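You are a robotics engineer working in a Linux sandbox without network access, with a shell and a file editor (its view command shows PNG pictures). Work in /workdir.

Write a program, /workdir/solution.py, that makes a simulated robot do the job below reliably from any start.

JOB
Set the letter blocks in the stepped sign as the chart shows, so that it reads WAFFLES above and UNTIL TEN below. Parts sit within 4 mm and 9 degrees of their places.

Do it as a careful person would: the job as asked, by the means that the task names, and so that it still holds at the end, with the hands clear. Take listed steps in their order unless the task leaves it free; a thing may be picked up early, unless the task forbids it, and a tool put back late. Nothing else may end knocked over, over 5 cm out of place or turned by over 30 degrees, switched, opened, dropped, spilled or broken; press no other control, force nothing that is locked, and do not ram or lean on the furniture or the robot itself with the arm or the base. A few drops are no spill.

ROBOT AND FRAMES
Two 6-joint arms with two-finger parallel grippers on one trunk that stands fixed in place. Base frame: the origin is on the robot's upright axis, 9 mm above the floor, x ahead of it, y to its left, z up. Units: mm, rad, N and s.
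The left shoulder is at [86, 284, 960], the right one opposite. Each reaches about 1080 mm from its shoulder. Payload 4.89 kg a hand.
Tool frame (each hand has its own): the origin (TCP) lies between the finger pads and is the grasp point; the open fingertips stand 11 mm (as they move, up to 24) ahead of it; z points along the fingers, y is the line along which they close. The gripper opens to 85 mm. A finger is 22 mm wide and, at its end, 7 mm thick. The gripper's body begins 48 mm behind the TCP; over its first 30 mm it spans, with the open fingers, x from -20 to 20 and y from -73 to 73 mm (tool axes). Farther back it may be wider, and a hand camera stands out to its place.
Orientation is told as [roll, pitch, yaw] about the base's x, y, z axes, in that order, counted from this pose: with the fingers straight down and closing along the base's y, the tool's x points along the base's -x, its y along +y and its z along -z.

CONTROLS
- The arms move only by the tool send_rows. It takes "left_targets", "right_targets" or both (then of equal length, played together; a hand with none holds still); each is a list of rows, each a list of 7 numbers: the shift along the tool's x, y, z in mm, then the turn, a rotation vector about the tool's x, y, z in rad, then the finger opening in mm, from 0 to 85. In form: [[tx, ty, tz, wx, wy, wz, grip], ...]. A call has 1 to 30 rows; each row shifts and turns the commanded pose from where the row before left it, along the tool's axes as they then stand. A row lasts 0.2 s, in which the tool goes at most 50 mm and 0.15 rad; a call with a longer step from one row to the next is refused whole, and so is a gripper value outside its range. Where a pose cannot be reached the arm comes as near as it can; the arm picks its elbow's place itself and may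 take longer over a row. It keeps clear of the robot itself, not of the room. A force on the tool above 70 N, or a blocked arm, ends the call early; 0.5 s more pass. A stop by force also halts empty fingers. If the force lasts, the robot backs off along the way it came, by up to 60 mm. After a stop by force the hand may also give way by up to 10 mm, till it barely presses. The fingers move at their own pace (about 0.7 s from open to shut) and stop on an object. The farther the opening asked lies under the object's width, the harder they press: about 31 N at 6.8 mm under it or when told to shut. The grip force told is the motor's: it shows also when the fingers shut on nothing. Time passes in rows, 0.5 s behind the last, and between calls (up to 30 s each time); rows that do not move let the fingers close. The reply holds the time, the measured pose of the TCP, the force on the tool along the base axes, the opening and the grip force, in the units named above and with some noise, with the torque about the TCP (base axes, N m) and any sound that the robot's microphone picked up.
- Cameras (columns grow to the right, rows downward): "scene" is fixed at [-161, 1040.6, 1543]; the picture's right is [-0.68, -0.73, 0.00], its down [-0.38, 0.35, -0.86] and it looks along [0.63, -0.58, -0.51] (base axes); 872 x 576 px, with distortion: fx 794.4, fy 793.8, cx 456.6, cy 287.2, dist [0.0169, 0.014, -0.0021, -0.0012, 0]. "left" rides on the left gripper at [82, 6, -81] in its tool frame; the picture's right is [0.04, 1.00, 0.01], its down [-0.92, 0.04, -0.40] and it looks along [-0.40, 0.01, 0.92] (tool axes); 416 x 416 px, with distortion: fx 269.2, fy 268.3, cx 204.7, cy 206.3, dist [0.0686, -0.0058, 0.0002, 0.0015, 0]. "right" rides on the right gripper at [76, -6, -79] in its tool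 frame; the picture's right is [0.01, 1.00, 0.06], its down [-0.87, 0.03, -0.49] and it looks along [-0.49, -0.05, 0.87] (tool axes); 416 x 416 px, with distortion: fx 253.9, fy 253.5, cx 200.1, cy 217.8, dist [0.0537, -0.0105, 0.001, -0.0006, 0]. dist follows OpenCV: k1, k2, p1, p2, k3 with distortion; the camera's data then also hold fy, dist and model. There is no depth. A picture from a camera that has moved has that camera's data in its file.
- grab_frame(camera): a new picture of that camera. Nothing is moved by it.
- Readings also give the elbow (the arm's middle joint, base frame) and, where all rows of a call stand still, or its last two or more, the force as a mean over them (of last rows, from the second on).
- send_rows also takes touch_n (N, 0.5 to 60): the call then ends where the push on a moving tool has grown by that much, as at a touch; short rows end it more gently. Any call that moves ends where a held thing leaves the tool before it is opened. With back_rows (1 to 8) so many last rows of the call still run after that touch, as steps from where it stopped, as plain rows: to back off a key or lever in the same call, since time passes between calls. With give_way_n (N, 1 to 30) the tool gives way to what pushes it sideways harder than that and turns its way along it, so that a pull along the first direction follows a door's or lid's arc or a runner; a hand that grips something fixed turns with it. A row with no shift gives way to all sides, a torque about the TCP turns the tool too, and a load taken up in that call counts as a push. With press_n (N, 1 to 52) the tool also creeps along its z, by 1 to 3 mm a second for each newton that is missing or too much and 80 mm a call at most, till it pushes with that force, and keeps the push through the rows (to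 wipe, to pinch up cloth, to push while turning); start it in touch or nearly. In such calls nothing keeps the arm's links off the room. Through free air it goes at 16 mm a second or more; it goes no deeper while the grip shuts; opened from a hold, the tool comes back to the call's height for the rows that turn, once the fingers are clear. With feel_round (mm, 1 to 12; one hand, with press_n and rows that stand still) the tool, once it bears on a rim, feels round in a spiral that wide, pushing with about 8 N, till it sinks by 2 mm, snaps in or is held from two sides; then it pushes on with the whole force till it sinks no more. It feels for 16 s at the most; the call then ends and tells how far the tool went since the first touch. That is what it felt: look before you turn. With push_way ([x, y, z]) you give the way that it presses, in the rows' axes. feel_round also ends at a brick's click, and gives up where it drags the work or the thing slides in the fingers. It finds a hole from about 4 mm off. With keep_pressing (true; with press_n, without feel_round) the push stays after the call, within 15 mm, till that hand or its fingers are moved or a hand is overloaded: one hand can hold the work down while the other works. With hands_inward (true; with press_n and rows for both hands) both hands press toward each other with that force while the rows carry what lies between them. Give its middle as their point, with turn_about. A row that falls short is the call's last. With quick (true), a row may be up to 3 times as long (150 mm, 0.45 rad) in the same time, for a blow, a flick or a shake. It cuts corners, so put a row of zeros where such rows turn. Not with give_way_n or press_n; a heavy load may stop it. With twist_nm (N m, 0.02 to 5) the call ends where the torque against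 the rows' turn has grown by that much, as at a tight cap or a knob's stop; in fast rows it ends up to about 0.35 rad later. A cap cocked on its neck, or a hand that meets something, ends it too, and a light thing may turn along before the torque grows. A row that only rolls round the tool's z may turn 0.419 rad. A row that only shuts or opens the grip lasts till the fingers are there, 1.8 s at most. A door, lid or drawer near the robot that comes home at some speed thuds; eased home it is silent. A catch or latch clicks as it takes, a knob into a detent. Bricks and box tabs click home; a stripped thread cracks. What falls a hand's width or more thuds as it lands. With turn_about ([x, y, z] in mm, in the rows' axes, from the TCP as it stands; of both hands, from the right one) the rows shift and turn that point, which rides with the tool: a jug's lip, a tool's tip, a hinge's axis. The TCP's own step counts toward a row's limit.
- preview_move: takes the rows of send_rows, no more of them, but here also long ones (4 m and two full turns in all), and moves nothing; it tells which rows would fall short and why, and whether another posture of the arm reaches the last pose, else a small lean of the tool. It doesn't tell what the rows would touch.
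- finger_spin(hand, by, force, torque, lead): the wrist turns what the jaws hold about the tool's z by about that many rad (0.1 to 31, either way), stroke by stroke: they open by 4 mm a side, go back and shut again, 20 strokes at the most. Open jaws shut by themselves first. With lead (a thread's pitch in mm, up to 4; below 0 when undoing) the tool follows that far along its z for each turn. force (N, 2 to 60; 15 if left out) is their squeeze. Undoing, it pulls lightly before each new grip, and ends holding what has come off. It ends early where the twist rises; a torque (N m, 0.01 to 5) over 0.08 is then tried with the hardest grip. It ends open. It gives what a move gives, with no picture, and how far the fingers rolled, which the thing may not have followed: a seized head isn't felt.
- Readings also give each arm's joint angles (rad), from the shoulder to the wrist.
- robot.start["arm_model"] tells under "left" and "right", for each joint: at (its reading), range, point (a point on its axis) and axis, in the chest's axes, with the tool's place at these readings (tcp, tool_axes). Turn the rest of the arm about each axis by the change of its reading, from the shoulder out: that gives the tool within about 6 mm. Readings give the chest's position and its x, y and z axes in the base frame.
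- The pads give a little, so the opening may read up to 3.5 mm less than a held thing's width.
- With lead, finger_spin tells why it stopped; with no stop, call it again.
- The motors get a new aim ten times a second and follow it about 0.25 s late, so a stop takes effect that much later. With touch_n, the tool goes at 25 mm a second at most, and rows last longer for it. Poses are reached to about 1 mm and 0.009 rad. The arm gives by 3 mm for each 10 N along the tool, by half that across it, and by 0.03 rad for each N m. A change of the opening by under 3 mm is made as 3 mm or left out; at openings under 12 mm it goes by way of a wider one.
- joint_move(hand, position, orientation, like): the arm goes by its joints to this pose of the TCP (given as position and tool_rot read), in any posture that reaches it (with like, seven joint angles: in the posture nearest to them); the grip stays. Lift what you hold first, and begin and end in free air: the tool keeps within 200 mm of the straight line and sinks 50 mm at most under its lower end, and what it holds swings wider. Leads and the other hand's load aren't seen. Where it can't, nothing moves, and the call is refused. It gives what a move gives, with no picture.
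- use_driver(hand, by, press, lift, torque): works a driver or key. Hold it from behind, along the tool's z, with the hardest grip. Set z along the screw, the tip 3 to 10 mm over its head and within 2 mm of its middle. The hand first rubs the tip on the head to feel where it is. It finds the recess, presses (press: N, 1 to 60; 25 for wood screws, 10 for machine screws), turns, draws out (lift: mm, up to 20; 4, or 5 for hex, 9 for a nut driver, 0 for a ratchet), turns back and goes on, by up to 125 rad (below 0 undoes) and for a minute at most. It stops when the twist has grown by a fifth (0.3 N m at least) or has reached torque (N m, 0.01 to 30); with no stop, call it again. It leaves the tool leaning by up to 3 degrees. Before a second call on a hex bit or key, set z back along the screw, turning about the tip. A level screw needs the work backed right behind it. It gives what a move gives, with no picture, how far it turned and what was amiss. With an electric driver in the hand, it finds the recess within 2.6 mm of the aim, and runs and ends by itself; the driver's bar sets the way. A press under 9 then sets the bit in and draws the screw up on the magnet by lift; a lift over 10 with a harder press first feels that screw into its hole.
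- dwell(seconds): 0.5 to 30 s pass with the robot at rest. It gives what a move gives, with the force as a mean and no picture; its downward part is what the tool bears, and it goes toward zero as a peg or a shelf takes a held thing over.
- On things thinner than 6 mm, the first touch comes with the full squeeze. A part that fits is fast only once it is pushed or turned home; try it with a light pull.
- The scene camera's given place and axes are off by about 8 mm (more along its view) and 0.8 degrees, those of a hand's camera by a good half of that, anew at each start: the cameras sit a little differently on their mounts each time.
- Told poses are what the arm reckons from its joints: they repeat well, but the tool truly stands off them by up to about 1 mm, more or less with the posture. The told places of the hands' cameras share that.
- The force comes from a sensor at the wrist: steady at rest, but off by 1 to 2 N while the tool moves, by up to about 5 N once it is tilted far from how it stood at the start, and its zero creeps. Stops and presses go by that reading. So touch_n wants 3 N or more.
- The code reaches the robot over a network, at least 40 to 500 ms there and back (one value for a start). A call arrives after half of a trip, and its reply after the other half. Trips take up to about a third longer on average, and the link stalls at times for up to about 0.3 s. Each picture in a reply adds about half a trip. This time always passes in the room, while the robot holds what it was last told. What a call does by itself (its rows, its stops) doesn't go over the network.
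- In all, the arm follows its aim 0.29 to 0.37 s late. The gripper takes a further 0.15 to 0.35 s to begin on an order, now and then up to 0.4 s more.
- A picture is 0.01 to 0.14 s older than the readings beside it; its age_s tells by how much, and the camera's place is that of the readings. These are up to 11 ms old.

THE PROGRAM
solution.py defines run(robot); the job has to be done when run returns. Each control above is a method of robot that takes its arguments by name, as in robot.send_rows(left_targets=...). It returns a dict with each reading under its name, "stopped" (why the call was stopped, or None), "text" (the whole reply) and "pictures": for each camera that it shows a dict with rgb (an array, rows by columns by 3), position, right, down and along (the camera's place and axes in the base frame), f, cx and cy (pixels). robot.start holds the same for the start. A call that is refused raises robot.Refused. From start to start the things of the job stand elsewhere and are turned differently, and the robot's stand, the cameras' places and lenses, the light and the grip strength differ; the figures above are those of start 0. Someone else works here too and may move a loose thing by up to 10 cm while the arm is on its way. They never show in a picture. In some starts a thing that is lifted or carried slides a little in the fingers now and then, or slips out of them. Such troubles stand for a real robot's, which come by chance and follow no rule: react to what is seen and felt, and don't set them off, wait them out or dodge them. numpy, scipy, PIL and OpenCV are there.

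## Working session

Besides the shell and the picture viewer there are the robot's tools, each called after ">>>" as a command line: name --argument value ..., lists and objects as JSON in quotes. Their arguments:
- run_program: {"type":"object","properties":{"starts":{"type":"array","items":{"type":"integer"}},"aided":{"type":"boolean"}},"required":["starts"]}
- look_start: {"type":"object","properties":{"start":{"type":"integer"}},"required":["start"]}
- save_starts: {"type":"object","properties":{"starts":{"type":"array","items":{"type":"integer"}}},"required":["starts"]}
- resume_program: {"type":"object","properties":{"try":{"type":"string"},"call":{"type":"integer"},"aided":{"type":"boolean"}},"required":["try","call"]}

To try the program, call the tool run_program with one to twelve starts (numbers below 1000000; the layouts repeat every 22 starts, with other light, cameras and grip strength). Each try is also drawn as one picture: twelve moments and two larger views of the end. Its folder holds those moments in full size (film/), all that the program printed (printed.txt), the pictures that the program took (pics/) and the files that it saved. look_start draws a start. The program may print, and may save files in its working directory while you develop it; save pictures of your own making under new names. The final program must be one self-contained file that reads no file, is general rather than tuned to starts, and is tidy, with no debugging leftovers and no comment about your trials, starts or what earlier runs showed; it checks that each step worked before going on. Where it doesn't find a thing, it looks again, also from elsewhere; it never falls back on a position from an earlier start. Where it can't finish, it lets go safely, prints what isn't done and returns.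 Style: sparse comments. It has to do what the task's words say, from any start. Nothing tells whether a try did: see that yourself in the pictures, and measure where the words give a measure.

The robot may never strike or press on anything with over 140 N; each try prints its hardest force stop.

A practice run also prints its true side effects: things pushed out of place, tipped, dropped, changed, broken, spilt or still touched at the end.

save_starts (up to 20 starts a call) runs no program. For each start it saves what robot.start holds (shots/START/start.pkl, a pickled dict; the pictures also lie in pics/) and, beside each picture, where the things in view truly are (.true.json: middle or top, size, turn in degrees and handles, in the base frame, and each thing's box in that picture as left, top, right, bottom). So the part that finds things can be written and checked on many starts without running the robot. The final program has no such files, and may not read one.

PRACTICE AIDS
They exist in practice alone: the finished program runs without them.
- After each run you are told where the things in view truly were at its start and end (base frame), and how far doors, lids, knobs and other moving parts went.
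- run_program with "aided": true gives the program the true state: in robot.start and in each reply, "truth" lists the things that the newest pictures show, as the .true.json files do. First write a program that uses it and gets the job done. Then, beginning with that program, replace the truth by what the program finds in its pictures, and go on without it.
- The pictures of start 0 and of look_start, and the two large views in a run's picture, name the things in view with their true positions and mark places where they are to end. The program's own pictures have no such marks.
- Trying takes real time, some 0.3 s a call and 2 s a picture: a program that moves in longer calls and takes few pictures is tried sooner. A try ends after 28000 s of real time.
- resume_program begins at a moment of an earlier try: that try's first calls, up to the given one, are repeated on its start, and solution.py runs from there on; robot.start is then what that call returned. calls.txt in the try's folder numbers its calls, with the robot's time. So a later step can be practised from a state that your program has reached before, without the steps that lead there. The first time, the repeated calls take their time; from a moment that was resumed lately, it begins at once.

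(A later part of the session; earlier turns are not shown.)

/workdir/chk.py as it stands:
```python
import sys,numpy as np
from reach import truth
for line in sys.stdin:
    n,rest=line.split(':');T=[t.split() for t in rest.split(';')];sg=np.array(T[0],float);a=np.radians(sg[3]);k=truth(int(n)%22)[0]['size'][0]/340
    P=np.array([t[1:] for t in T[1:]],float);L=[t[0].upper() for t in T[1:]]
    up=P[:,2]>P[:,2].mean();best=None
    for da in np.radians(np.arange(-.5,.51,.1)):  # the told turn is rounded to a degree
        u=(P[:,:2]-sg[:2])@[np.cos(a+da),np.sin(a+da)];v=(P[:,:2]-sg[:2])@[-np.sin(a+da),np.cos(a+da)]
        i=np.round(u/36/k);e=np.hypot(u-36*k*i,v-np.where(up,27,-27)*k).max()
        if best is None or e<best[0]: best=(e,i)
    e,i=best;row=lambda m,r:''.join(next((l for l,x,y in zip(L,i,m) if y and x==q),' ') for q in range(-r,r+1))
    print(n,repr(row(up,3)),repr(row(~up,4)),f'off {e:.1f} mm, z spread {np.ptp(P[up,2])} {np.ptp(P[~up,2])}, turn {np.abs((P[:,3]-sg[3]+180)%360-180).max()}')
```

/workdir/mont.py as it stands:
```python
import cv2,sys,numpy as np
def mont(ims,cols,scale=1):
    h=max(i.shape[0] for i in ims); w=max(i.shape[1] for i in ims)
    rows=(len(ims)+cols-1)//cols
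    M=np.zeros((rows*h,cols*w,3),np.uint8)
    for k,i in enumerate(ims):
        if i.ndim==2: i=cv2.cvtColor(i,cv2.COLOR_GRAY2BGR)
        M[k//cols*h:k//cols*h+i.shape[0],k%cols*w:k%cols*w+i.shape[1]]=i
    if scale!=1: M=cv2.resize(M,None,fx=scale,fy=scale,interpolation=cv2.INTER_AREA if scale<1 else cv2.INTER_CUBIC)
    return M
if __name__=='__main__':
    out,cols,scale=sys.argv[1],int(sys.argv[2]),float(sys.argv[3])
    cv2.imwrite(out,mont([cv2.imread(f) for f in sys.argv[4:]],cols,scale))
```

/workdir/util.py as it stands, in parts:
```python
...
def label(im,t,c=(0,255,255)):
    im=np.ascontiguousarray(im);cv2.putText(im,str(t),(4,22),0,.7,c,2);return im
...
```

>>> run_program --starts '[2071,2035,2036,2037,2038,2040]'

```text
start 2071: the program ran to its end; ended at 883 s after 339 calls; force stops 0; side effects: none; picture: runs/041_start2071/film.png
truly, at the start (base frame, mm): stepped sign middle [860.0, 282.0, 761.0], turned -69.0 degrees; letter n block middle [711.0, 208.0, 754.0], turned 30.0 degrees; letter f block middle [1016.0, 527.0, 754.0], turned -7.0 degrees; letter s block middle [886.0, 634.0, 754.0], turned -129.0 degrees; letter f block middle [911.0, 423.0, 754.0], turned 102.0 degrees; letter l block middle [624.0, 406.0, 754.0], turned -102.0 degrees; letter w block middle [674.0, 670.0, 754.0], turned -50.0 degrees; letter t block middle [675.0, 275.0, 754.0], turned 101.0 degrees; letter t block middle [727.0, 353.0, 754.0], turned -82.0 degrees; letter a block middle [727.0, -150.0, 754.0], turned 88.0 degrees; letter n block middle [920.0, -166.0, 754.0], turned 39.0 degrees; letter l block middle [1006.0, 50.0, 754.0], turned -86.0 degrees; letter e block middle [768.0, 235.0, 754.0], turned -106.0 degrees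; letter i block middle [1072.0, -89.0, 754.0], turned -138.0 degrees; letter u block middle [759.0, -63.0, 754.0], turned -103.0 degrees; letter e block middle [862.0, 75.0, 754.0], turned 89.0 degrees
truly, at the end (base frame, mm): stepped sign middle [860.0, 281.0, 761.0], turned -68.0 degrees; letter n block middle [888.0, 139.0, 768.0], turned -68.0 degrees; letter f block middle [872.0, 324.0, 801.0], turned -68.0 degrees; letter s block middle [924.0, 191.0, 801.0], turned -68.0 degrees; letter f block middle [884.0, 291.0, 801.0], turned -69.0 degrees; letter l block middle [836.0, 271.0, 768.0], turned -68.0 degrees; letter w block middle [846.0, 389.0, 801.0], turned -69.0 degrees; letter t block middle [862.0, 205.0, 768.0], turned -69.0 degrees; letter t block middle [809.0, 338.0, 768.0], turned -68.0 degrees; letter a block middle [858.0, 356.0, 801.0], turned -68.0 degrees; letter n block middle [797.0, 371.0, 768.0], turned -68.0 degrees; letter l block middle [898.0, 257.0, 801.0], turned -68.0 degrees; letter e block middle [875.0, 171.0, 768.0], turned -68.0 degrees; letter i block middle [823.0, 305.0, 768.0], turned -69.0 degrees; letter u block middle [784.0, 403.0, 768.0], turned -69.0 degrees; letter e block middle [911.0, 224.0, 801.0], turned -68.0 degrees
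Setback: the right hand stopped: the held thing left the tool
Done: the sign reads WAFFLES above and UNTIL TEN below.

start 2035: the program ran to its end; ended at 876 s after 350 calls; force stops 0; side effects: none; picture: runs/041_start2035/film.png
truly, at the start (base frame, mm): stepped sign middle [844.0, 198.0, 771.0], turned -74.0 degrees; letter n block middle [913.0, 432.0, 764.0], turned -166.0 degrees; letter f block middle [918.0, 361.0, 764.0], turned 100.0 degrees; letter s block middle [748.0, 142.0, 764.0], turned -15.0 degrees; letter f block middle [937.0, 281.0, 764.0], turned 139.0 degrees; letter l block middle [694.0, 254.0, 764.0], turned -144.0 degrees; letter w block middle [610.0, 271.0, 764.0], turned -59.0 degrees; letter t block middle [740.0, 202.0, 764.0], turned -102.0 degrees; letter t block middle [704.0, 311.0, 764.0], turned 1.0 degrees; letter a block middle [758.0, -292.0, 764.0], turned 84.0 degrees; letter n block middle [1025.0, -201.0, 764.0], turned -175.0 degrees; letter l block middle [974.0, 106.0, 764.0], turned -63.0 degrees; letter e block middle [637.0, 203.0, 764.0], turned -104.0 degrees; letter i block middle [710.0, 61.0, 764.0], turned 108.0 degrees; letter u block middle [780.0, -90.0, 770.0], turned -63.0 degrees; letter e block middle [765.0, 60.0, 764.0], turned 103.0 degrees
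truly, at the end (base frame, mm): stepped sign middle [844.0, 198.0, 771.0], turned -74.0 degrees; letter n block middle [857.0, 49.0, 778.0], turned -74.0 degrees; letter f block middle [860.0, 241.0, 813.0], turned -75.0 degrees; letter s block middle [900.0, 98.0, 813.0], turned -74.0 degrees; letter f block middle [870.0, 206.0, 813.0], turned -75.0 degrees; letter l block middle [817.0, 191.0, 778.0], turned -74.0 degrees; letter w block middle [841.0, 313.0, 813.0], turned -74.0 degrees; letter t block middle [837.0, 119.0, 778.0], turned -75.0 degrees; letter t block middle [798.0, 262.0, 778.0], turned -74.0 degrees; letter a block middle [850.0, 276.0, 813.0], turned -74.0 degrees; letter n block middle [788.0, 298.0, 778.0], turned -75.0 degrees; letter l block middle [880.0, 170.0, 813.0], turned -75.0 degrees; letter e block middle [890.0, 135.0, 813.0], turned -74.0 degrees; letter i block middle [808.0, 226.0, 778.0], turned -74.0 degrees; letter u block middle [778.0, 333.0, 778.0], turned -75.0 degrees; letter e block middle [847.0, 83.0, 778.0], turned -74.0 degrees
truly, parts that move: lobby door handle turns from 0 (shut) to 45 (open) degrees: -0 at the start, -0 to -0 on the way, -0 at the end
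Done: the sign reads WAFFLES above and UNTIL TEN below.

start 2036: the program ran to its end; ended at 855 s after 322 calls; force stops 0; side effects: none; picture: runs/041_start2036/film.png
truly, at the start (base frame, mm): stepped sign middle [848.0, 47.0, 769.0], turned -87.0 degrees; letter n block middle [901.0, 470.0, 762.0], turned -129.0 degrees; letter f block middle [628.0, 11.0, 762.0], turned 87.0 degrees; letter s block middle [939.0, 227.0, 762.0], turned -121.0 degrees; letter f block middle [667.0, 127.0, 762.0], turned -157.0 degrees; letter l block middle [728.0, -35.0, 762.0], turned 38.0 degrees; letter w block middle [659.0, 340.0, 762.0], turned 178.0 degrees; letter t block middle [687.0, 467.0, 762.0], turned -169.0 degrees; letter t block middle [939.0, 300.0, 762.0], turned -61.0 degrees; letter a block middle [680.0, -436.0, 762.0], turned 115.0 degrees; letter n block middle [618.0, -266.0, 762.0], turned -159.0 degrees; letter l block middle [757.0, 69.0, 762.0], turned 113.0 degrees; letter e block middle [1043.0, -192.0, 762.0], turned -31.0 degrees; letter i block middle [926.0, 61.0, 762.0], turned 114.0 degrees; letter u block middle [699.0, -75.0, 762.0], turned 1.0 degrees; letter e block middle [921.0, -289.0, 762.0], turned 69.0 degrees
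truly, at the end (base frame, mm): stepped sign middle [848.0, 47.0, 769.0], turned -87.0 degrees; letter n block middle [815.0, 156.0, 776.0], turned -86.0 degrees; letter f block middle [875.0, 48.0, 811.0], turned -87.0 degrees; letter s block middle [881.0, -63.0, 811.0], turned -87.0 degrees; letter f block middle [874.0, 85.0, 811.0], turned -87.0 degrees; letter l block middle [821.0, 45.0, 776.0], turned -86.0 degrees; letter w block middle [870.0, 159.0, 811.0], turned -86.0 degrees; letter t block middle [825.0, -28.0, 776.0], turned -87.0 degrees; letter t block middle [817.0, 119.0, 776.0], turned -87.0 degrees; letter a block middle [871.0, 121.0, 811.0], turned -87.0 degrees; letter n block middle [829.0, -102.0, 776.0], turned -87.0 degrees; letter l block middle [877.0, 11.0, 811.0], turned -87.0 degrees; letter e block middle [880.0, -26.0, 811.0], turned -87.0 degrees; letter i block middle [819.0, 83.0, 776.0], turned -86.0 degrees; letter u block middle [813.0, 192.0, 776.0], turned -87.0 degrees; letter e block middle [826.0, -65.0, 776.0], turned -87.0 degrees
Done: the sign reads WAFFLES above and UNTIL TEN below.

start 2037: the program ran to its end; ended at 1008 s after 353 calls; force stops 0; side effects: none; picture: runs/041_start2037/film.png
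truly, at the start (base frame, mm): stepped sign middle [885.0, 32.0, 762.0], turned 4.0 degrees; letter n block middle [912.0, 132.0, 755.0], turned 27.0 degrees; letter f block middle [765.0, 164.0, 755.0], turned -14.0 degrees; letter s block middle [785.0, 589.0, 755.0], turned -10.0 degrees; letter f block middle [832.0, 127.0, 755.0], turned 54.0 degrees; letter l block middle [922.0, 258.0, 755.0], turned -46.0 degrees; letter w block middle [751.0, 244.0, 755.0], turned 137.0 degrees; letter t block middle [949.0, 213.0, 755.0], turned -128.0 degrees; letter t block middle [859.0, 213.0, 755.0], turned 61.0 degrees; letter a block middle [748.0, -105.0, 755.0], turned 69.0 degrees; letter n block middle [1048.0, -340.0, 755.0], turned 148.0 degrees; letter l block middle [803.0, -335.0, 755.0], turned 77.0 degrees; letter e block middle [948.0, -48.0, 755.0], turned -24.0 degrees; letter i block middle [1018.0, -210.0, 755.0], turned 57.0 degrees; letter u block middle [884.0, -329.0, 755.0], turned -33.0 degrees; letter e block middle [878.0, -62.0, 755.0], turned 157.0 degrees
truly, at the end (base frame, mm): stepped sign middle [884.0, 32.0, 762.0], turned 4.0 degrees; letter n block middle [1035.0, 14.0, 769.0], turned 4.0 degrees; letter f block middle [882.0, 59.0, 805.0], turned 3.0 degrees; letter s block middle [995.0, 67.0, 805.0], turned 4.0 degrees; letter f block middle [846.0, 57.0, 805.0], turned 3.0 degrees; letter l block middle [886.0, 5.0, 769.0], turned 3.0 degrees; letter w block middle [770.0, 53.0, 805.0], turned 3.0 degrees; letter t block middle [811.0, 0.0, 769.0], turned 4.0 degrees; letter t block middle [961.0, 9.0, 769.0], turned 4.0 degrees; letter a block middle [808.0, 55.0, 805.0], turned 3.0 degrees; letter n block middle [774.0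, -2.0, 769.0], turned 3.0 degrees; letter l block middle [920.0, 62.0, 805.0], turned 4.0 degrees; letter e block middle [998.0, 12.0, 769.0], turned 4.0 degrees; letter i block middle [848.0, 2.0, 769.0], turned 3.0 degrees; letter u block middle [737.0, -4.0, 769.0], turned 3.0 degrees; letter e block middle [957.0, 64.0, 805.0], turned 3.0 degrees
Done: the sign reads WAFFLES above and UNTIL TEN below.

start 2038: the program ran to its end; ended at 1059 s after 378 calls; force stops 0; side effects: none; picture: runs/041_start2038/film.png
truly, at the start (base frame, mm): stepped sign middle [911.0, 76.0, 768.0], turned -97.0 degrees; letter n block middle [904.0, 301.0, 761.0], turned 64.0 degrees; letter f block middle [932.0, 512.0, 761.0], turned 12.0 degrees; letter s block middle [642.0, 531.0, 761.0], turned 1.0 degrees; letter f block middle [916.0, 349.0, 761.0], turned 1.0 degrees; letter l block middle [741.0, 246.0, 761.0], turned 45.0 degrees; letter w block middle [682.0, 152.0, 761.0], turned 23.0 degrees; letter t block middle [755.0, 519.0, 743.0], turned 50.0 degrees; letter t block middle [759.0, 189.0, 761.0], turned 65.0 degrees; letter a block middle [647.0, -257.0, 761.0], turned 120.0 degrees; letter n block middle [639.0, -174.0, 761.0], turned -115.0 degrees; letter l block middle [770.0, 126.0, 761.0], turned 118.0 degrees; letter e block middle [799.0, -13.0, 761.0], turned 136.0 degrees; letter i block middle [644.0, 60.0, 761.0], turned -117.0 degrees; letter u block middle [1033.0, -166.0, 761.0], turned 15.0 degrees; letter e block middle [921.0, -140.0, 761.0], turned 174.0 degrees
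truly, at the end (base frame, mm): stepped sign middle [911.0, 76.0, 768.0], turned -97.0 degrees; letter n block middle [897.0, 191.0, 775.0], turned -96.0 degrees; letter f block middle [943.0, 111.0, 811.0], turned -97.0 degrees; letter s block middle [926.0, -40.0, 811.0], turned -96.0 degrees; letter f block middle [939.0, 74.0, 811.0], turned -97.0 degrees; letter l block middle [935.0, 36.0, 811.0], turned -97.0 degrees; letter w block middle [952.0, 185.0, 811.0], turned -97.0 degrees; letter t block middle [892.0, 154.0, 775.0], turned -96.0 degrees; letter t block middle [875.0, 5.0, 775.0], turned -96.0 degrees; letter a block middle [948.0, 148.0, 811.0], turned -97.0 degrees; letter n block middle [866.0, -70.0, 775.0], turned -97.0 degrees; letter l block middle [884.0, 79.0, 775.0], turned -96.0 degrees; letter e block middle [871.0, -33.0, 775.0], turned -96.0 degrees; letter i block middle [888.0, 116.0, 775.0], turned -97.0 degrees; letter u block middle [902.0, 229.0, 775.0], turned -97.0 degrees; letter e block middle [930.0, -2.0, 811.0], turned -96.0 degrees
Done: the sign reads WAFFLES above and UNTIL TEN below.

start 2040: the program ran to its end; ended at 790 s after 288 calls; force stops 0; side effects: none; picture: runs/041_start2040/film.png
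truly, at the start (base frame, mm): stepped sign middle [895.0, 195.0, 770.0], turned -83.0 degrees; letter n block middle [696.0, 226.0, 764.0], turned 20.0 degrees; letter f block middle [791.0, 133.0, 764.0], turned 39.0 degrees; letter s block middle [787.0, 624.0, 764.0], turned -173.0 degrees; letter f block middle [678.0, 362.0, 764.0], turned 40.0 degrees; letter l block middle [797.0, 214.0, 764.0], turned 49.0 degrees; letter w block middle [647.0, 469.0, 764.0], turned 147.0 degrees; letter t block middle [966.0, 501.0, 764.0], turned -72.0 degrees; letter t block middle [1003.0, 189.0, 764.0], turned -90.0 degrees; letter a block middle [768.0, -255.0, 764.0], turned -179.0 degrees; letter n block middle [715.0, -107.0, 764.0], turned -34.0 degrees; letter l block middle [741.0, -185.0, 764.0], turned -109.0 degrees; letter e block middle [840.0, -282.0, 764.0], turned -28.0 degrees; letter i block middle [838.0, 5.0, 764.0], turned 11.0 degrees; letter u block middle [761.0, 6.0, 764.0], turned 59.0 degrees; letter e block middle [805.0, 89.0, 764.0], turned 3.0 degrees
truly, at the end (base frame, mm): stepped sign middle [895.0, 195.0, 770.0], turned -83.0 degrees; letter n block middle [887.0, 50.0, 777.0], turned -83.0 degrees; letter f block middle [916.0, 233.0, 810.0], turned -83.0 degrees; letter s block middle [933.0, 92.0, 810.0], turned -83.0 degrees; letter f block middle [921.0, 197.0, 810.0], turned -83.0 degrees; letter l block middle [869.0, 192.0, 777.0], turned -83.0 degrees; letter w block middle [908.0, 304.0, 810.0], turned -83.0 degrees; letter t block middle [878.0, 120.0, 777.0], turned -83.0 degrees; letter t block middle [860.0, 262.0, 777.0], turned -83.0 degrees; letter a block middle [912.0, 268.0, 810.0], turned -83.0 degrees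; letter n block middle [856.0, 297.0, 777.0], turned -83.0 degrees; letter l block middle [925.0, 162.0, 810.0], turned -83.0 degrees; letter e block middle [930.0, 127.0, 810.0], turned -83.0 degrees; letter i block middle [865.0, 226.0, 777.0], turned -83.0 degrees; letter u block middle [851.0, 333.0, 777.0], turned -83.0 degrees; letter e block middle [882.0, 86.0, 777.0], turned -83.0 degrees
Done: the sign reads WAFFLES above and UNTIL TEN below.
```

```bash
cd /workdir && python3 chk.py <<'E'
2071:860 281 761 -68;n 888 139 768 -68;f 872 324 801 -68;s 924 191 801 -68;f 884 291 801 -69;l 836 271 768 -68;w 846 389 801 -69;t 862 205 768 -69;t 809 338 768 -68;a 858 356 801 -68;n 797 371 768 -68;l 898 257 801 -68;e 875 171 768 -68;i 823 305 768 -69;u 784 403 768 -69;e 911 224 801 -68
2035:844 198 771 -74;n 857 49 778 -74;f 860 241 813 -75;s 900 98 813 -74;f 870 206 813 -75;l 817 191 778 -74;w 841 313 813 -74;t 837 119 778 -75;t 798 262 778 -74;a 850 276 813 -74;n 788 298 778 -75;l 880 170 813 -75;e 890 135 813 -74;i 808 226 778 -74;u 778 333 778 -75;e 847 83 778 -74
2036:848 47 769 -87;n 815 156 776 -86;f 875 48 811 -87;s 881 -63 811 -87;f 874 85 811 -87;l 821 45 776 -86;w 870 159 811 -86;t 825 -28 776 -87;t 817 119 776 -87;a 871 121 811 -87;n 829 -102 776 -87;l 877 11 811 -87;e 880 -26 811 -87;i 819 83 776 -86;u 813 192 776 -87;e 826 -65 776 -87
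2037:884 32 762 4;n 1035 14 769 4;f 882 59 805 3;s 995 67 805 4;f 846 57 805 3;l 886 5 769 3;w 770 53 805 3;t 811 0 769 4;t 961 9 769 4;a 808 55 805 3;n 774 -2 769 3;l 920 62 805 4;e 998 12 769 4;i 848 2 769 3;u 737 -4 769 3;e 957 64 805 3
2038:911 76 768 -97;n 897 191 775 -96;f 943 111 811 -97;s 926 -40 811 -96;f 939 74 811 -97;l 935 36 811 -97;w 952 185 811 -97;t 892 154 775 -96;t 875 5 775 -96;a 948 148 811 -97;n 866 -70 775 -97;l 884 79 775 -96;e 871 -33 775 -96;i 888 116 775 -97;u 902 229 775 -97;e 930 -2 811 -96
2040:895 195 770 -83;n 887 50 777 -83;f 916 233 810 -83;s 933 92 810 -83;f 921 197 810 -83;l 869 192 777 -83;w 908 304 810 -83;t 878 120 777 -83;t 860 262 777 -83;a 912 268 810 -83;n 856 297 777 -83;l 925 162 810 -83;e 930 127 810 -83;i 865 226 777 -83;u 851 333 777 -83;e 882 86 777 -83
E
cat > lastpics.py <<'E'
import sys,glob
from util import *
ims=[]
for r in sorted(glob.glob(f'runs/{sys.argv[1]}_start*')):
    F=sorted(glob.glob(r+'/pics/*.png'),key=lambda f:int(f.split('/')[-1].split('_')[0]))
    ims+=[label(cv2.imread(f),r[-4:]) for f in F[-2:]]
cv2.imwrite('tmp/m.png',mont(ims,4,.85))
E
python3 lastpics.py 041
```

```text
2071 'WAFFLES' 'UNTIL TEN' off 1.6 mm, z spread 0.0 0.0, turn 1.0
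2035 'WAFFLES' 'UNTIL TEN' off 1.3 mm, z spread 0.0 0.0, turn 1.0
2036 'WAFFLES' 'UNTIL TEN' off 1.7 mm, z spread 0.0 0.0, turn 1.0
2037 'WAFFLES' 'UNTIL TEN' off 1.9 mm, z spread 0.0 0.0, turn 1.0
2038 'WAFFLES' 'UNTIL TEN' off 1.5 mm, z spread 0.0 0.0, turn 1.0
2040 'WAFFLES' 'UNTIL TEN' off 1.5 mm, z spread 0.0 0.0, turn 0.0
```

View /workdir/tmp/m.png

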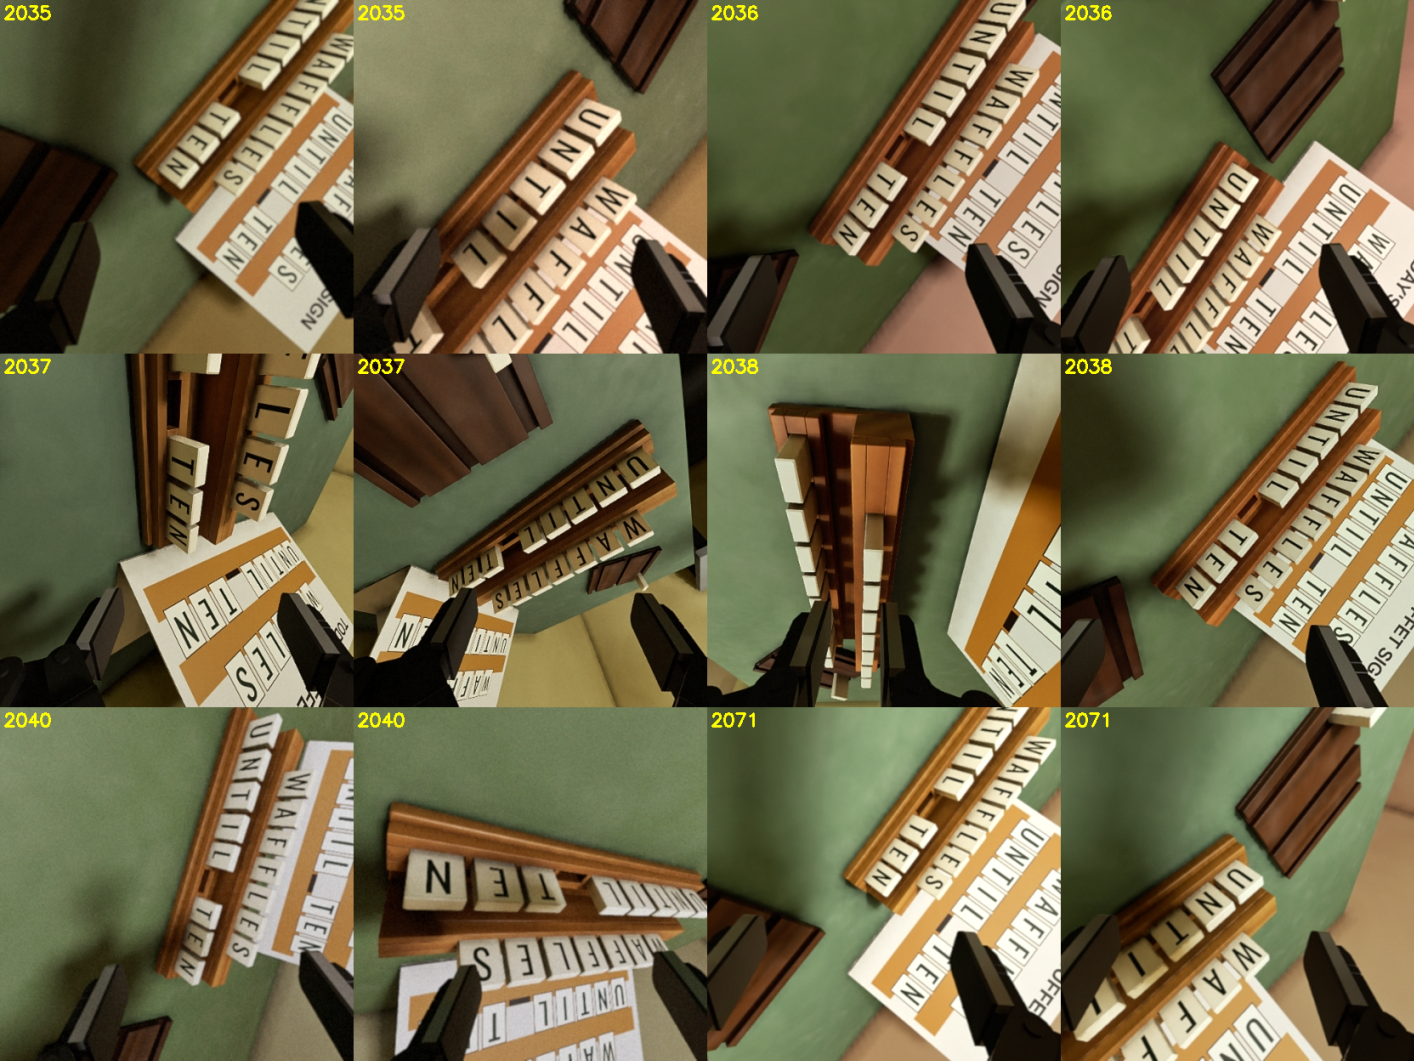

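```bash
cd /workdir && md5sum solution.py runs/041_start2040/solution.py && ls runs | tail -3
```

```text
066e42f86b5d60e1b8387984774f8899  solution.py
066e42f86b5d60e1b8387984774f8899  runs/041_start2040/solution.py
041_start2038
041_start2040
041_start2071
```

>>> run_program --starts '[2041,2042,2043,2044,2045,2051]'

```text
start 2041: the program ran to its end; ended at 850 s after 323 calls; force stops 0; side effects: none; picture: runs/042_start2041/film.png
truly, at the start (base frame, mm): stepped sign middle [846.0, 0.0, 761.0], turned -108.0 degrees; letter n block middle [715.0, 138.0, 755.0], turned 133.0 degrees; letter f block middle [819.0, 473.0, 755.0], turned -73.0 degrees; letter s block middle [694.0, 376.0, 755.0], turned -98.0 degrees; letter f block middle [765.0, -17.0, 755.0], turned -118.0 degrees; letter l block middle [928.0, -109.0, 755.0], turned -52.0 degrees; letter w block middle [762.0, 82.0, 755.0], turned -173.0 degrees; letter t block middle [933.0, 236.0, 755.0], turned -42.0 degrees; letter t block middle [652.0, 0.0, 755.0], turned -120.0 degrees; letter a block middle [726.0, -75.0, 755.0], turned -106.0 degrees; letter n block middle [805.0, -474.0, 755.0], turned -142.0 degrees; letter l block middle [711.0, 27.0, 755.0], turned -134.0 degrees; letter e block middle [635.0, -422.0, 755.0], turned 84.0 degrees; letter i block middle [748.0, -451.0, 755.0], turned -150.0 degrees; letter u block middle [704.0, -169.0, 755.0], turned -31.0 degrees; letter e block middle [644.0, -274.0, 755.0], turned 136.0 degrees
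truly, at the end (base frame, mm): stepped sign middle [846.0, 0.0, 761.0], turned -108.0 degrees; letter n block middle [853.0, 108.0, 768.0], turned -107.0 degrees; letter f block middle [881.0, 26.0, 801.0], turned -107.0 degrees; letter s block middle [838.0, -108.0, 801.0], turned -108.0 degrees; letter f block middle [871.0, -9.0, 801.0], turned -107.0 degrees; letter l block middle [859.0, -41.0, 801.0], turned -107.0 degrees; letter w block middle [903.0, 93.0, 801.0], turned -107.0 degrees; letter t block middle [842.0, 75.0, 768.0], turned -107.0 degrees; letter t block middle [800.0, -59.0, 768.0], turned -108.0 degrees; letter a block middle [892.0, 60.0, 801.0], turned -108.0 degrees; letter n block middle [778.0, -127.0, 768.0], turned -108.0 degrees; letter l block middle [821.0, 8.0, 768.0], turned -108.0 degrees; letter e block middle [849.0, -76.0, 801.0], turned -108.0 degrees; letter i block middle [832.0, 42.0, 768.0], turned -108.0 degrees; letter u block middle [864.0, 143.0, 768.0], turned -108.0 degrees; letter e block middle [789.0, -93.0, 768.0], turned -108.0 degrees
Done: the sign reads WAFFLES above and UNTIL TEN below.

start 2042: the program ran to its end; ended at 720 s after 280 calls; force stops 0; side effects: none; picture: runs/042_start2042/film.png
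truly, at the start (base frame, mm): stepped sign middle [757.0, 318.0, 772.0], turned 16.0 degrees; letter n block middle [576.0, 408.0, 766.0], turned 143.0 degrees; letter f block middle [674.0, 691.0, 766.0], turned 138.0 degrees; letter s block middle [865.0, 544.0, 766.0], turned 81.0 degrees; letter f block middle [917.0, 490.0, 766.0], turned 147.0 degrees; letter l block middle [727.0, 667.0, 766.0], turned 139.0 degrees; letter w block middle [537.0, 536.0, 766.0], turned 45.0 degrees; letter t block middle [871.0, 466.0, 766.0], turned 65.0 degrees; letter t block middle [569.0, 462.0, 766.0], turned -85.0 degrees; letter a block middle [720.0, -176.0, 766.0], turned 98.0 degrees; letter n block middle [817.0, 135.0, 766.0], turned 16.0 degrees; letter l block middle [816.0, 246.0, 766.0], turned -93.0 degrees; letter e block middle [700.0, 196.0, 766.0], turned -46.0 degrees; letter i block middle [862.0, 184.0, 766.0], turned -160.0 degrees; letter u block middle [875.0, 270.0, 766.0], turned 153.0 degrees; letter e block middle [997.0, 50.0, 766.0], turned -113.0 degrees
truly, at the end (base frame, mm): stepped sign middle [757.0, 318.0, 772.0], turned 16.0 degrees; letter n block middle [658.0, 260.0, 779.0], turned 16.0 degrees; letter f block middle [714.0, 334.0, 815.0], turned 16.0 degrees; letter s block middle [857.0, 376.0, 815.0], turned 16.0 degrees; letter f block middle [750.0, 344.0, 815.0], turned 16.0 degrees; letter l block middle [785.0, 355.0, 815.0], turned 17.0 degrees; letter w block middle [642.0, 313.0, 815.0], turned 17.0 degrees; letter t block middle [693.0, 272.0, 779.0], turned 16.0 degrees; letter t block middle [836.0, 313.0, 779.0], turned 16.0 degrees; letter a block middle [678.0, 324.0, 815.0], turned 16.0 degrees; letter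 n block middle [908.0, 334.0, 779.0], turned 17.0 degrees; letter l block middle [765.0, 292.0, 779.0], turned 17.0 degrees; letter e block middle [872.0, 324.0, 779.0], turned 16.0 degrees; letter i block middle [729.0, 281.0, 779.0], turned 16.0 degrees; letter u block middle [623.0, 250.0, 779.0], turned 16.0 degrees; letter e block middle [821.0, 365.0, 815.0], turned 16.0 degrees
Done: the sign reads WAFFLES above and UNTIL TEN below.

start 2043: the program ran to its end; ended at 833 s after 297 calls; force stops 0; side effects: none; picture: runs/042_start2043/film.png
truly, at the start (base frame, mm): stepped sign middle [667.0, 95.0, 773.0], turned 93.0 degrees; letter n block middle [854.0, 163.0, 767.0], turned -6.0 degrees; letter f block middle [661.0, 354.0, 767.0], turned 108.0 degrees; letter s block middle [805.0, 282.0, 767.0], turned 131.0 degrees; letter f block middle [604.0, 426.0, 767.0], turned -6.0 degrees; letter l block middle [892.0, 566.0, 767.0], turned 156.0 degrees; letter w block middle [648.0, 415.0, 767.0], turned 96.0 degrees; letter t block middle [759.0, 226.0, 767.0], turned -32.0 degrees; letter t block middle [887.0, 219.0, 767.0], turned 155.0 degrees; letter a block middle [867.0, 40.0, 767.0], turned 168.0 degrees; letter n block middle [927.0, 70.0, 767.0], turned 130.0 degrees; letter l block middle [681.0, -304.0, 767.0], turned -87.0 degrees; letter e block middle [812.0, 76.0, 767.0], turned 89.0 degrees; letter i block middle [933.0, -175.0, 767.0], turned 125.0 degrees; letter u block middle [1001.0, -272.0, 767.0], turned -153.0 degrees; letter e block middle [694.0, -164.0, 767.0], turned 6.0 degrees
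truly, at the end (base frame, mm): stepped sign middle [667.0, 95.0, 773.0], turned 93.0 degrees; letter n block middle [699.0, -11.0, 780.0], turned 93.0 degrees; letter f block middle [643.0, 58.0, 814.0], turned 93.0 degrees; letter s block middle [635.0, 201.0, 814.0], turned 93.0 degrees; letter f block middle [641.0, 93.0, 814.0], turned 93.0 degrees; letter l block middle [693.0, 97.0, 780.0], turned 93.0 degrees; letter w block middle [647.0, -14.0, 814.0], turned 93.0 degrees; letter t block middle [690.0, 167.0, 780.0], turned 93.0 degrees; letter t block middle [698.0, 25.0, 780.0], turned 93.0 degrees; letter a block middle [644.0, 22.0, 814.0], turned 93.0 degrees; letter n block middle [686.0, 240.0, 780.0], turned 93.0 degrees; letter l block middle [639.0, 129.0, 814.0], turned 93.0 degrees; letter e block middle [637.0, 166.0, 814.0], turned 93.0 degrees; letter i block middle [696.0, 60.0, 780.0], turned 93.0 degrees; letter u block middle [701.0, -47.0, 780.0], turned 93.0 degrees; letter e block middle [688.0, 204.0, 780.0], turned 93.0 degrees
Done: the sign reads WAFFLES above and UNTIL TEN below.

start 2044: the program ran to its end; ended at 815 s after 320 calls; force stops 0; side effects: none; picture: runs/042_start2044/film.png
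truly, at the start (base frame, mm): stepped sign middle [923.0, 188.0, 762.0], turned 118.0 degrees; letter n block middle [736.0, 337.0, 756.0], turned -78.0 degrees; letter f block middle [573.0, 563.0, 756.0], turned -44.0 degrees; letter s block middle [766.0, 191.0, 756.0], turned -69.0 degrees; letter f block middle [975.0, 399.0, 756.0], turned 171.0 degrees; letter l block middle [710.0, 195.0, 756.0], turned -65.0 degrees; letter w block middle [927.0, 516.0, 756.0], turned -53.0 degrees; letter t block middle [915.0, 431.0, 756.0], turned 121.0 degrees; letter t block middle [890.0, 649.0, 756.0], turned -163.0 degrees; letter a block middle [731.0, 80.0, 756.0], turned 45.0 degrees; letter n block middle [760.0, 6.0, 756.0], turned -159.0 degrees; letter l block middle [837.0, 24.0, 756.0], turned -30.0 degrees; letter e block middle [726.0, -77.0, 756.0], turned 105.0 degrees; letter i block middle [766.0, 252.0, 756.0], turned 84.0 degrees; letter u block middle [862.0, -254.0, 756.0], turned 179.0 degrees; letter e block middle [954.0, -20.0, 756.0], turned 109.0 degrees
truly, at the end (base frame, mm): stepped sign middle [924.0, 188.0, 762.0], turned 118.0 degrees; letter n block middle [997.0, 108.0, 769.0], turned 118.0 degrees; letter f block middle [918.0, 145.0, 802.0], turned 118.0 degrees; letter s block middle [852.0, 269.0, 802.0], turned 118.0 degrees; letter f block middle [901.0, 176.0, 802.0], turned 118.0 degrees; letter l block middle [947.0, 201.0, 769.0], turned 118.0 degrees; letter w block middle [951.0, 83.0, 802.0], turned 118.0 degrees; letter t block middle [980.0, 138.0, 769.0], turned 118.0 degrees; letter t block middle [914.0, 263.0, 769.0], turned 119.0 degrees; letter a block middle [935.0, 115.0, 802.0], turned 118.0 degrees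; letter n block middle [881.0, 324.0, 769.0], turned 119.0 degrees; letter l block middle [885.0, 207.0, 802.0], turned 118.0 degrees; letter e block middle [898.0, 294.0, 769.0], turned 118.0 degrees; letter i block middle [964.0, 170.0, 769.0], turned 118.0 degrees; letter u block middle [1014.0, 76.0, 769.0], turned 118.0 degrees; letter e block middle [869.0, 238.0, 802.0], turned 118.0 degrees
Done: the sign reads WAFFLES above and UNTIL TEN below.

start 2045: the program ran to its end; ended at 843 s after 310 calls; force stops 0; side effects: none; picture: runs/042_start2045/film.png
truly, at the start (base frame, mm): stepped sign middle [898.0, 211.0, 773.0], turned -71.0 degrees; letter n block middle [589.0, 307.0, 767.0], turned 113.0 degrees; letter f block middle [733.0, 342.0, 767.0], turned 46.0 degrees; letter s block middle [848.0, 579.0, 767.0], turned 66.0 degrees; letter f block middle [768.0, 294.0, 767.0], turned -52.0 degrees; letter l block middle [746.0, 60.0, 767.0], turned -28.0 degrees; letter w block middle [571.0, 377.0, 767.0], turned -10.0 degrees; letter t block middle [668.0, 351.0, 767.0], turned -117.0 degrees; letter t block middle [716.0, 632.0, 767.0], turned -115.0 degrees; letter a block middle [596.0, 244.0, 767.0], turned -30.0 degrees; letter n block middle [645.0, -26.0, 767.0], turned 128.0 degrees; letter l block middle [791.0, 148.0, 767.0], turned 77.0 degrees; letter e block middle [1010.0, -131.0, 767.0], turned 14.0 degrees; letter i block middle [725.0, 198.0, 767.0], turned 32.0 degrees; letter u block middle [663.0, 196.0, 767.0], turned -95.0 degrees; letter e block middle [823.0, -271.0, 767.0], turned 27.0 degrees
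truly, at the end (base frame, mm): stepped sign middle [899.0, 211.0, 773.0], turned -71.0 degrees; letter n block middle [840.0, 304.0, 780.0], turned -71.0 degrees; letter f block middle [913.0, 253.0, 814.0], turned -71.0 degrees; letter s block middle [957.0, 119.0, 814.0], turned -71.0 degrees; letter f block middle [924.0, 219.0, 814.0], turned -71.0 degrees; letter l block middle [935.0, 187.0, 814.0], turned -72.0 degrees; letter w block middle [890.0, 320.0, 814.0], turned -71.0 degrees; letter t block middle [896.0, 135.0, 780.0], turned -71.0 degrees; letter t block middle [851.0, 270.0, 780.0], turned -72.0 degrees; letter a block middle [901.0, 287.0, 814.0], turned -71.0 degrees; letter n block middle [920.0, 68.0, 780.0], turned -71.0 degrees; letter l block middle [874.0, 202.0, 780.0], turned -71.0 degrees; letter e block middle [908.0, 102.0, 780.0], turned -71.0 degrees; letter i block middle [863.0, 237.0, 780.0], turned -71.0 degrees; letter u block middle [828.0, 338.0, 780.0], turned -71.0 degrees; letter e block middle [946.0, 153.0, 814.0], turned -72.0 degrees
Done: the sign reads WAFFLES above and UNTIL TEN below.

start 2051: the program ran to its end; ended at 870 s after 342 calls; force stops 0; side effects: none; picture: runs/042_start2051/film.png
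truly, at the start (base frame, mm): stepped sign middle [840.0, -100.0, 767.0], turned -106.0 degrees; letter n block middle [782.0, 27.0, 761.0], turned 150.0 degrees; letter f block middle [660.0, -4.0, 761.0], turned -168.0 degrees; letter s block middle [981.0, -158.0, 761.0], turned 99.0 degrees; letter f block middle [920.0, -190.0, 761.0], turned -103.0 degrees; letter l block middle [727.0, -25.0, 761.0], turned 130.0 degrees; letter w block middle [1081.0, 217.0, 761.0], turned 110.0 degrees; letter t block middle [757.0, -86.0, 761.0], turned -142.0 degrees; letter t block middle [788.0, 347.0, 761.0], turned -89.0 degrees; letter a block middle [695.0, -79.0, 761.0], turned -100.0 degrees; letter n block middle [909.0, -266.0, 761.0], turned 133.0 degrees; letter l block middle [655.0, -177.0, 761.0], turned 53.0 degrees; letter e block middle [607.0, -293.0, 761.0], turned 58.0 degrees; letter i block middle [601.0, -541.0, 761.0], turned -168.0 degrees; letter u block middle [730.0, -159.0, 761.0], turned 4.0 degrees; letter e block middle [726.0, -532.0, 761.0], turned -121.0 degrees
truly, at the end (base frame, mm): stepped sign middle [840.0, -100.0, 767.0], turned -106.0 degrees; letter n block middle [844.0, 9.0, 774.0], turned -106.0 degrees; letter f block middle [876.0, -73.0, 807.0], turned -105.0 degrees; letter s block middle [836.0, -210.0, 807.0], turned -106.0 degrees; letter f block middle [865.0, -107.0, 807.0], turned -106.0 degrees; letter l block middle [856.0, -141.0, 807.0], turned -106.0 degrees; letter w block middle [894.0, -5.0, 807.0], turned -106.0 degrees; letter t block middle [834.0, -25.0, 774.0], turned -106.0 degrees; letter t block middle [796.0, -162.0, 774.0], turned -105.0 degrees; letter a block middle [885.0, -39.0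, 807.0], turned -105.0 degrees; letter n block middle [776.0, -230.0, 774.0], turned -106.0 degrees; letter l block middle [815.0, -93.0, 774.0], turned -106.0 degrees; letter e block middle [786.0, -196.0, 774.0], turned -106.0 degrees; letter i block middle [825.0, -58.0, 774.0], turned -105.0 degrees; letter u block middle [854.0, 43.0, 774.0], turned -106.0 degrees; letter e block middle [846.0, -175.0, 807.0], turned -106.0 degrees
Done: the sign reads WAFFLES above and UNTIL TEN below.
```

```bash
cd /workdir && python3 chk.py <<'E'
2041:846 0 761 -108;n 853 108 768 -107;f 881 26 801 -107;s 838 -108 801 -108;f 871 -9 801 -107;l 859 -41 801 -107;w 903 93 801 -107;t 842 75 768 -107;t 800 -59 768 -108;a 892 60 801 -108;n 778 -127 768 -108;l 821 8 768 -108;e 849 -76 801 -108;i 832 42 768 -108;u 864 143 768 -108;e 789 -93 768 -108
2042:757 318 772 16;n 658 260 779 16;f 714 334 815 16;s 857 376 815 16;f 750 344 815 16;l 785 355 815 17;w 642 313 815 17;t 693 272 779 16;t 836 313 779 16;a 678 324 815 16;n 908 334 779 17;l 765 292 779 17;e 872 324 779 16;i 729 281 779 16;u 623 250 779 16;e 821 365 815 16
2043:667 95 773 93;n 699 -11 780 93;f 643 58 814 93;s 635 201 814 93;f 641 93 814 93;l 693 97 780 93;w 647 -14 814 93;t 690 167 780 93;t 698 25 780 93;a 644 22 814 93;n 686 240 780 93;l 639 129 814 93;e 637 166 814 93;i 696 60 780 93;u 701 -47 780 93;e 688 204 780 93
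2044:924 188 762 118;n 997 108 769 118;f 918 145 802 118;s 852 269 802 118;f 901 176 802 118;l 947 201 769 118;w 951 83 802 118;t 980 138 769 118;t 914 263 769 119;a 935 115 802 118;n 881 324 769 119;l 885 207 802 118;e 898 294 769 118;i 964 170 769 118;u 1014 76 769 118;e 869 238 802 118
2045:899 211 773 -71;n 840 304 780 -71;f 913 253 814 -71;s 957 119 814 -71;f 924 219 814 -71;l 935 187 814 -72;w 890 320 814 -71;t 896 135 780 -71;t 851 270 780 -72;a 901 287 814 -71;n 920 68 780 -71;l 874 202 780 -71;e 908 102 780 -71;i 863 237 780 -71;u 828 338 780 -71;e 946 153 814 -72
2051:840 -100 767 -106;n 844 9 774 -106;f 876 -73 807 -105;s 836 -210 807 -106;f 865 -107 807 -106;l 856 -141 807 -106;w 894 -5 807 -106;t 834 -25 774 -106;t 796 -162 774 -105;a 885 -39 807 -105;n 776 -230 774 -106;l 815 -93 774 -106;e 786 -196 774 -106;i 825 -58 774 -105;u 854 43 774 -106;e 846 -175 807 -106
E
python3 lastpics.py 042; md5sum solution.py; sed -n 1,22p solution.py; grep -n "#" solution.py | grep -v -- "-----"; grep -n -i -E "open\(|pickle|truth|\bDEV\b|SPY|trial|earlier run|start [0-9]" solution.py
```

```text
2041 'WAFFLES' 'UNTIL TEN' off 1.5 mm, z spread 0.0 0.0, turn 1.0
2042 'WAFFLES' 'UNTIL TEN' off 1.9 mm, z spread 0.0 0.0, turn 1.0
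2043 'WAFFLES' 'UNTIL TEN' off 1.3 mm, z spread 0.0 0.0, turn 0.0
2044 'WAFFLES' 'UNTIL TEN' off 1.7 mm, z spread 0.0 0.0, turn 1.0
2045 'WAFFLES' 'UNTIL TEN' off 1.7 mm, z spread 0.0 0.0, turn 1.0
2051 'WAFFLES' 'UNTIL TEN' off 1.5 mm, z spread 0.0 0.0, turn 1.0
066e42f86b5d60e1b8387984774f8899  solution.py
"""Sets letter blocks in a stepped sign so that it reads WAFFLES above and UNTIL TEN below.

Lengths are in mm, angles in rad and poses are 4x4 matrices in the base frame. The frame of a
block, of the sign and of the chart has x to the reader's right, y away from the reader and z up.
"""
import copy
import itertools
import weakref
from collections import Counter, namedtuple

import cv2
import numpy as np
from scipy import ndimage
from scipy.optimize import least_squares
from scipy.spatial.transform import Rotation

LINES = ("UNTIL TEN", "WAFFLES")

# Proportions of the parts; their common scale is measured.
BLOCK = np.array([32.0, 12.0, 48.0])
ROUNDING = 1.3
PITCH = 38.0
19:# Proportions of the parts; their common scale is measured.
31:AHEAD = np.array([800.0, 100.0, 740.0])  # The middle of the reach, at a usual table's height.
354:        # In the shade, blocks take on the table's colour.
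774:# The strokes of each letter, in mm from the middle of the block's face.
1214:            # Rows count from the commanded pose, which lies beyond what the hand has met.
1320:        # Grips on an upper corner reach farthest.
```

View /workdir/tmp/m.png

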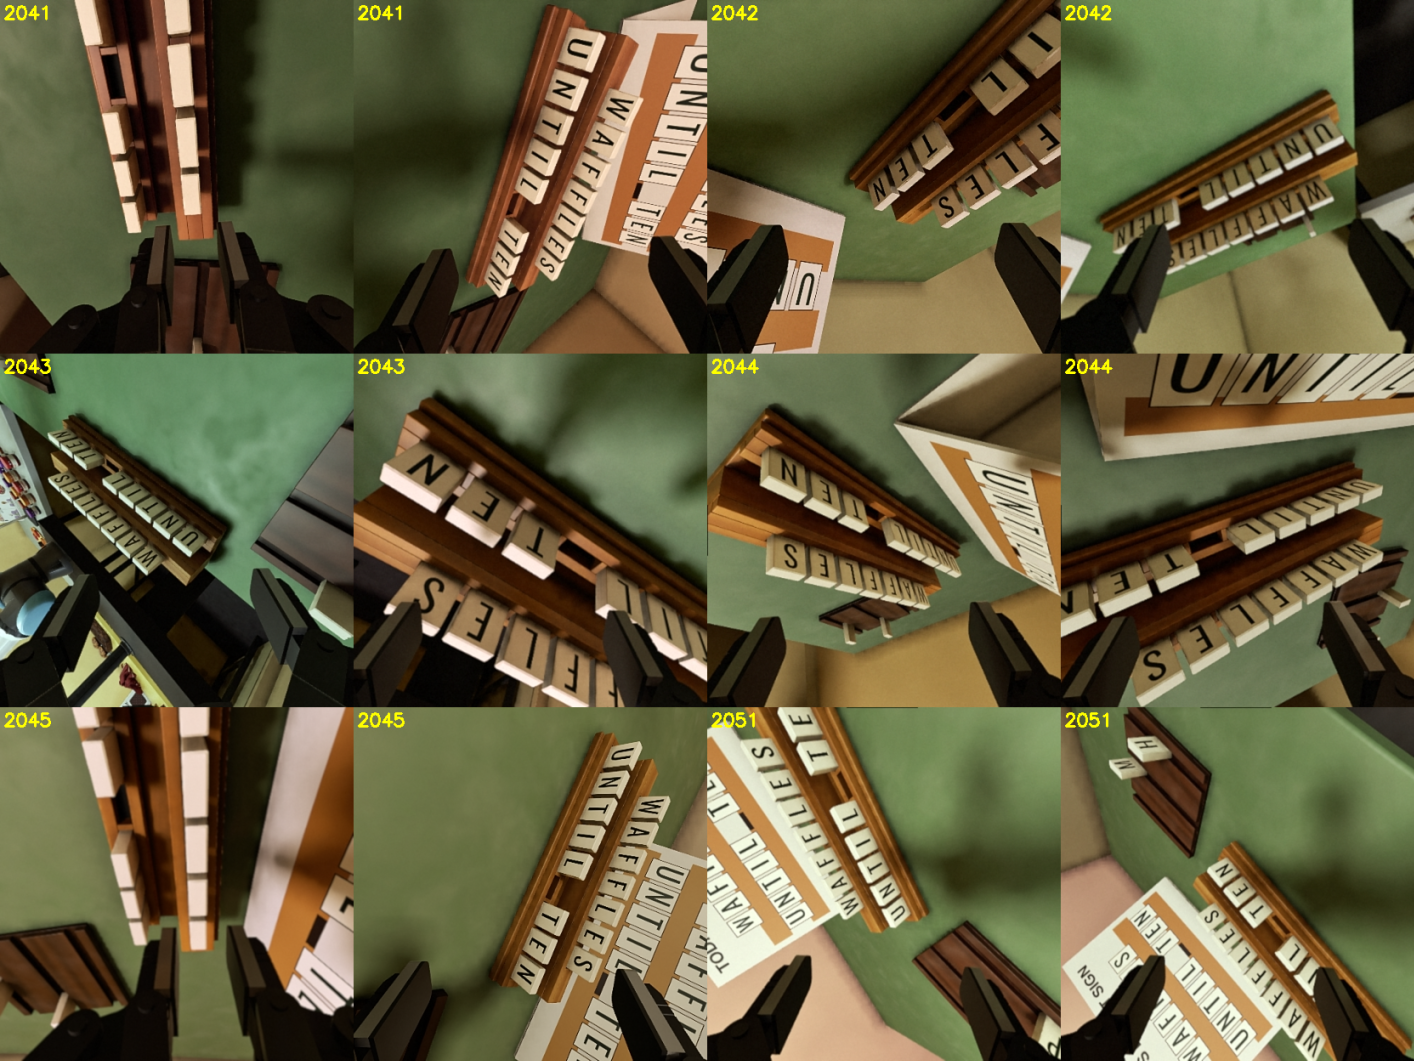

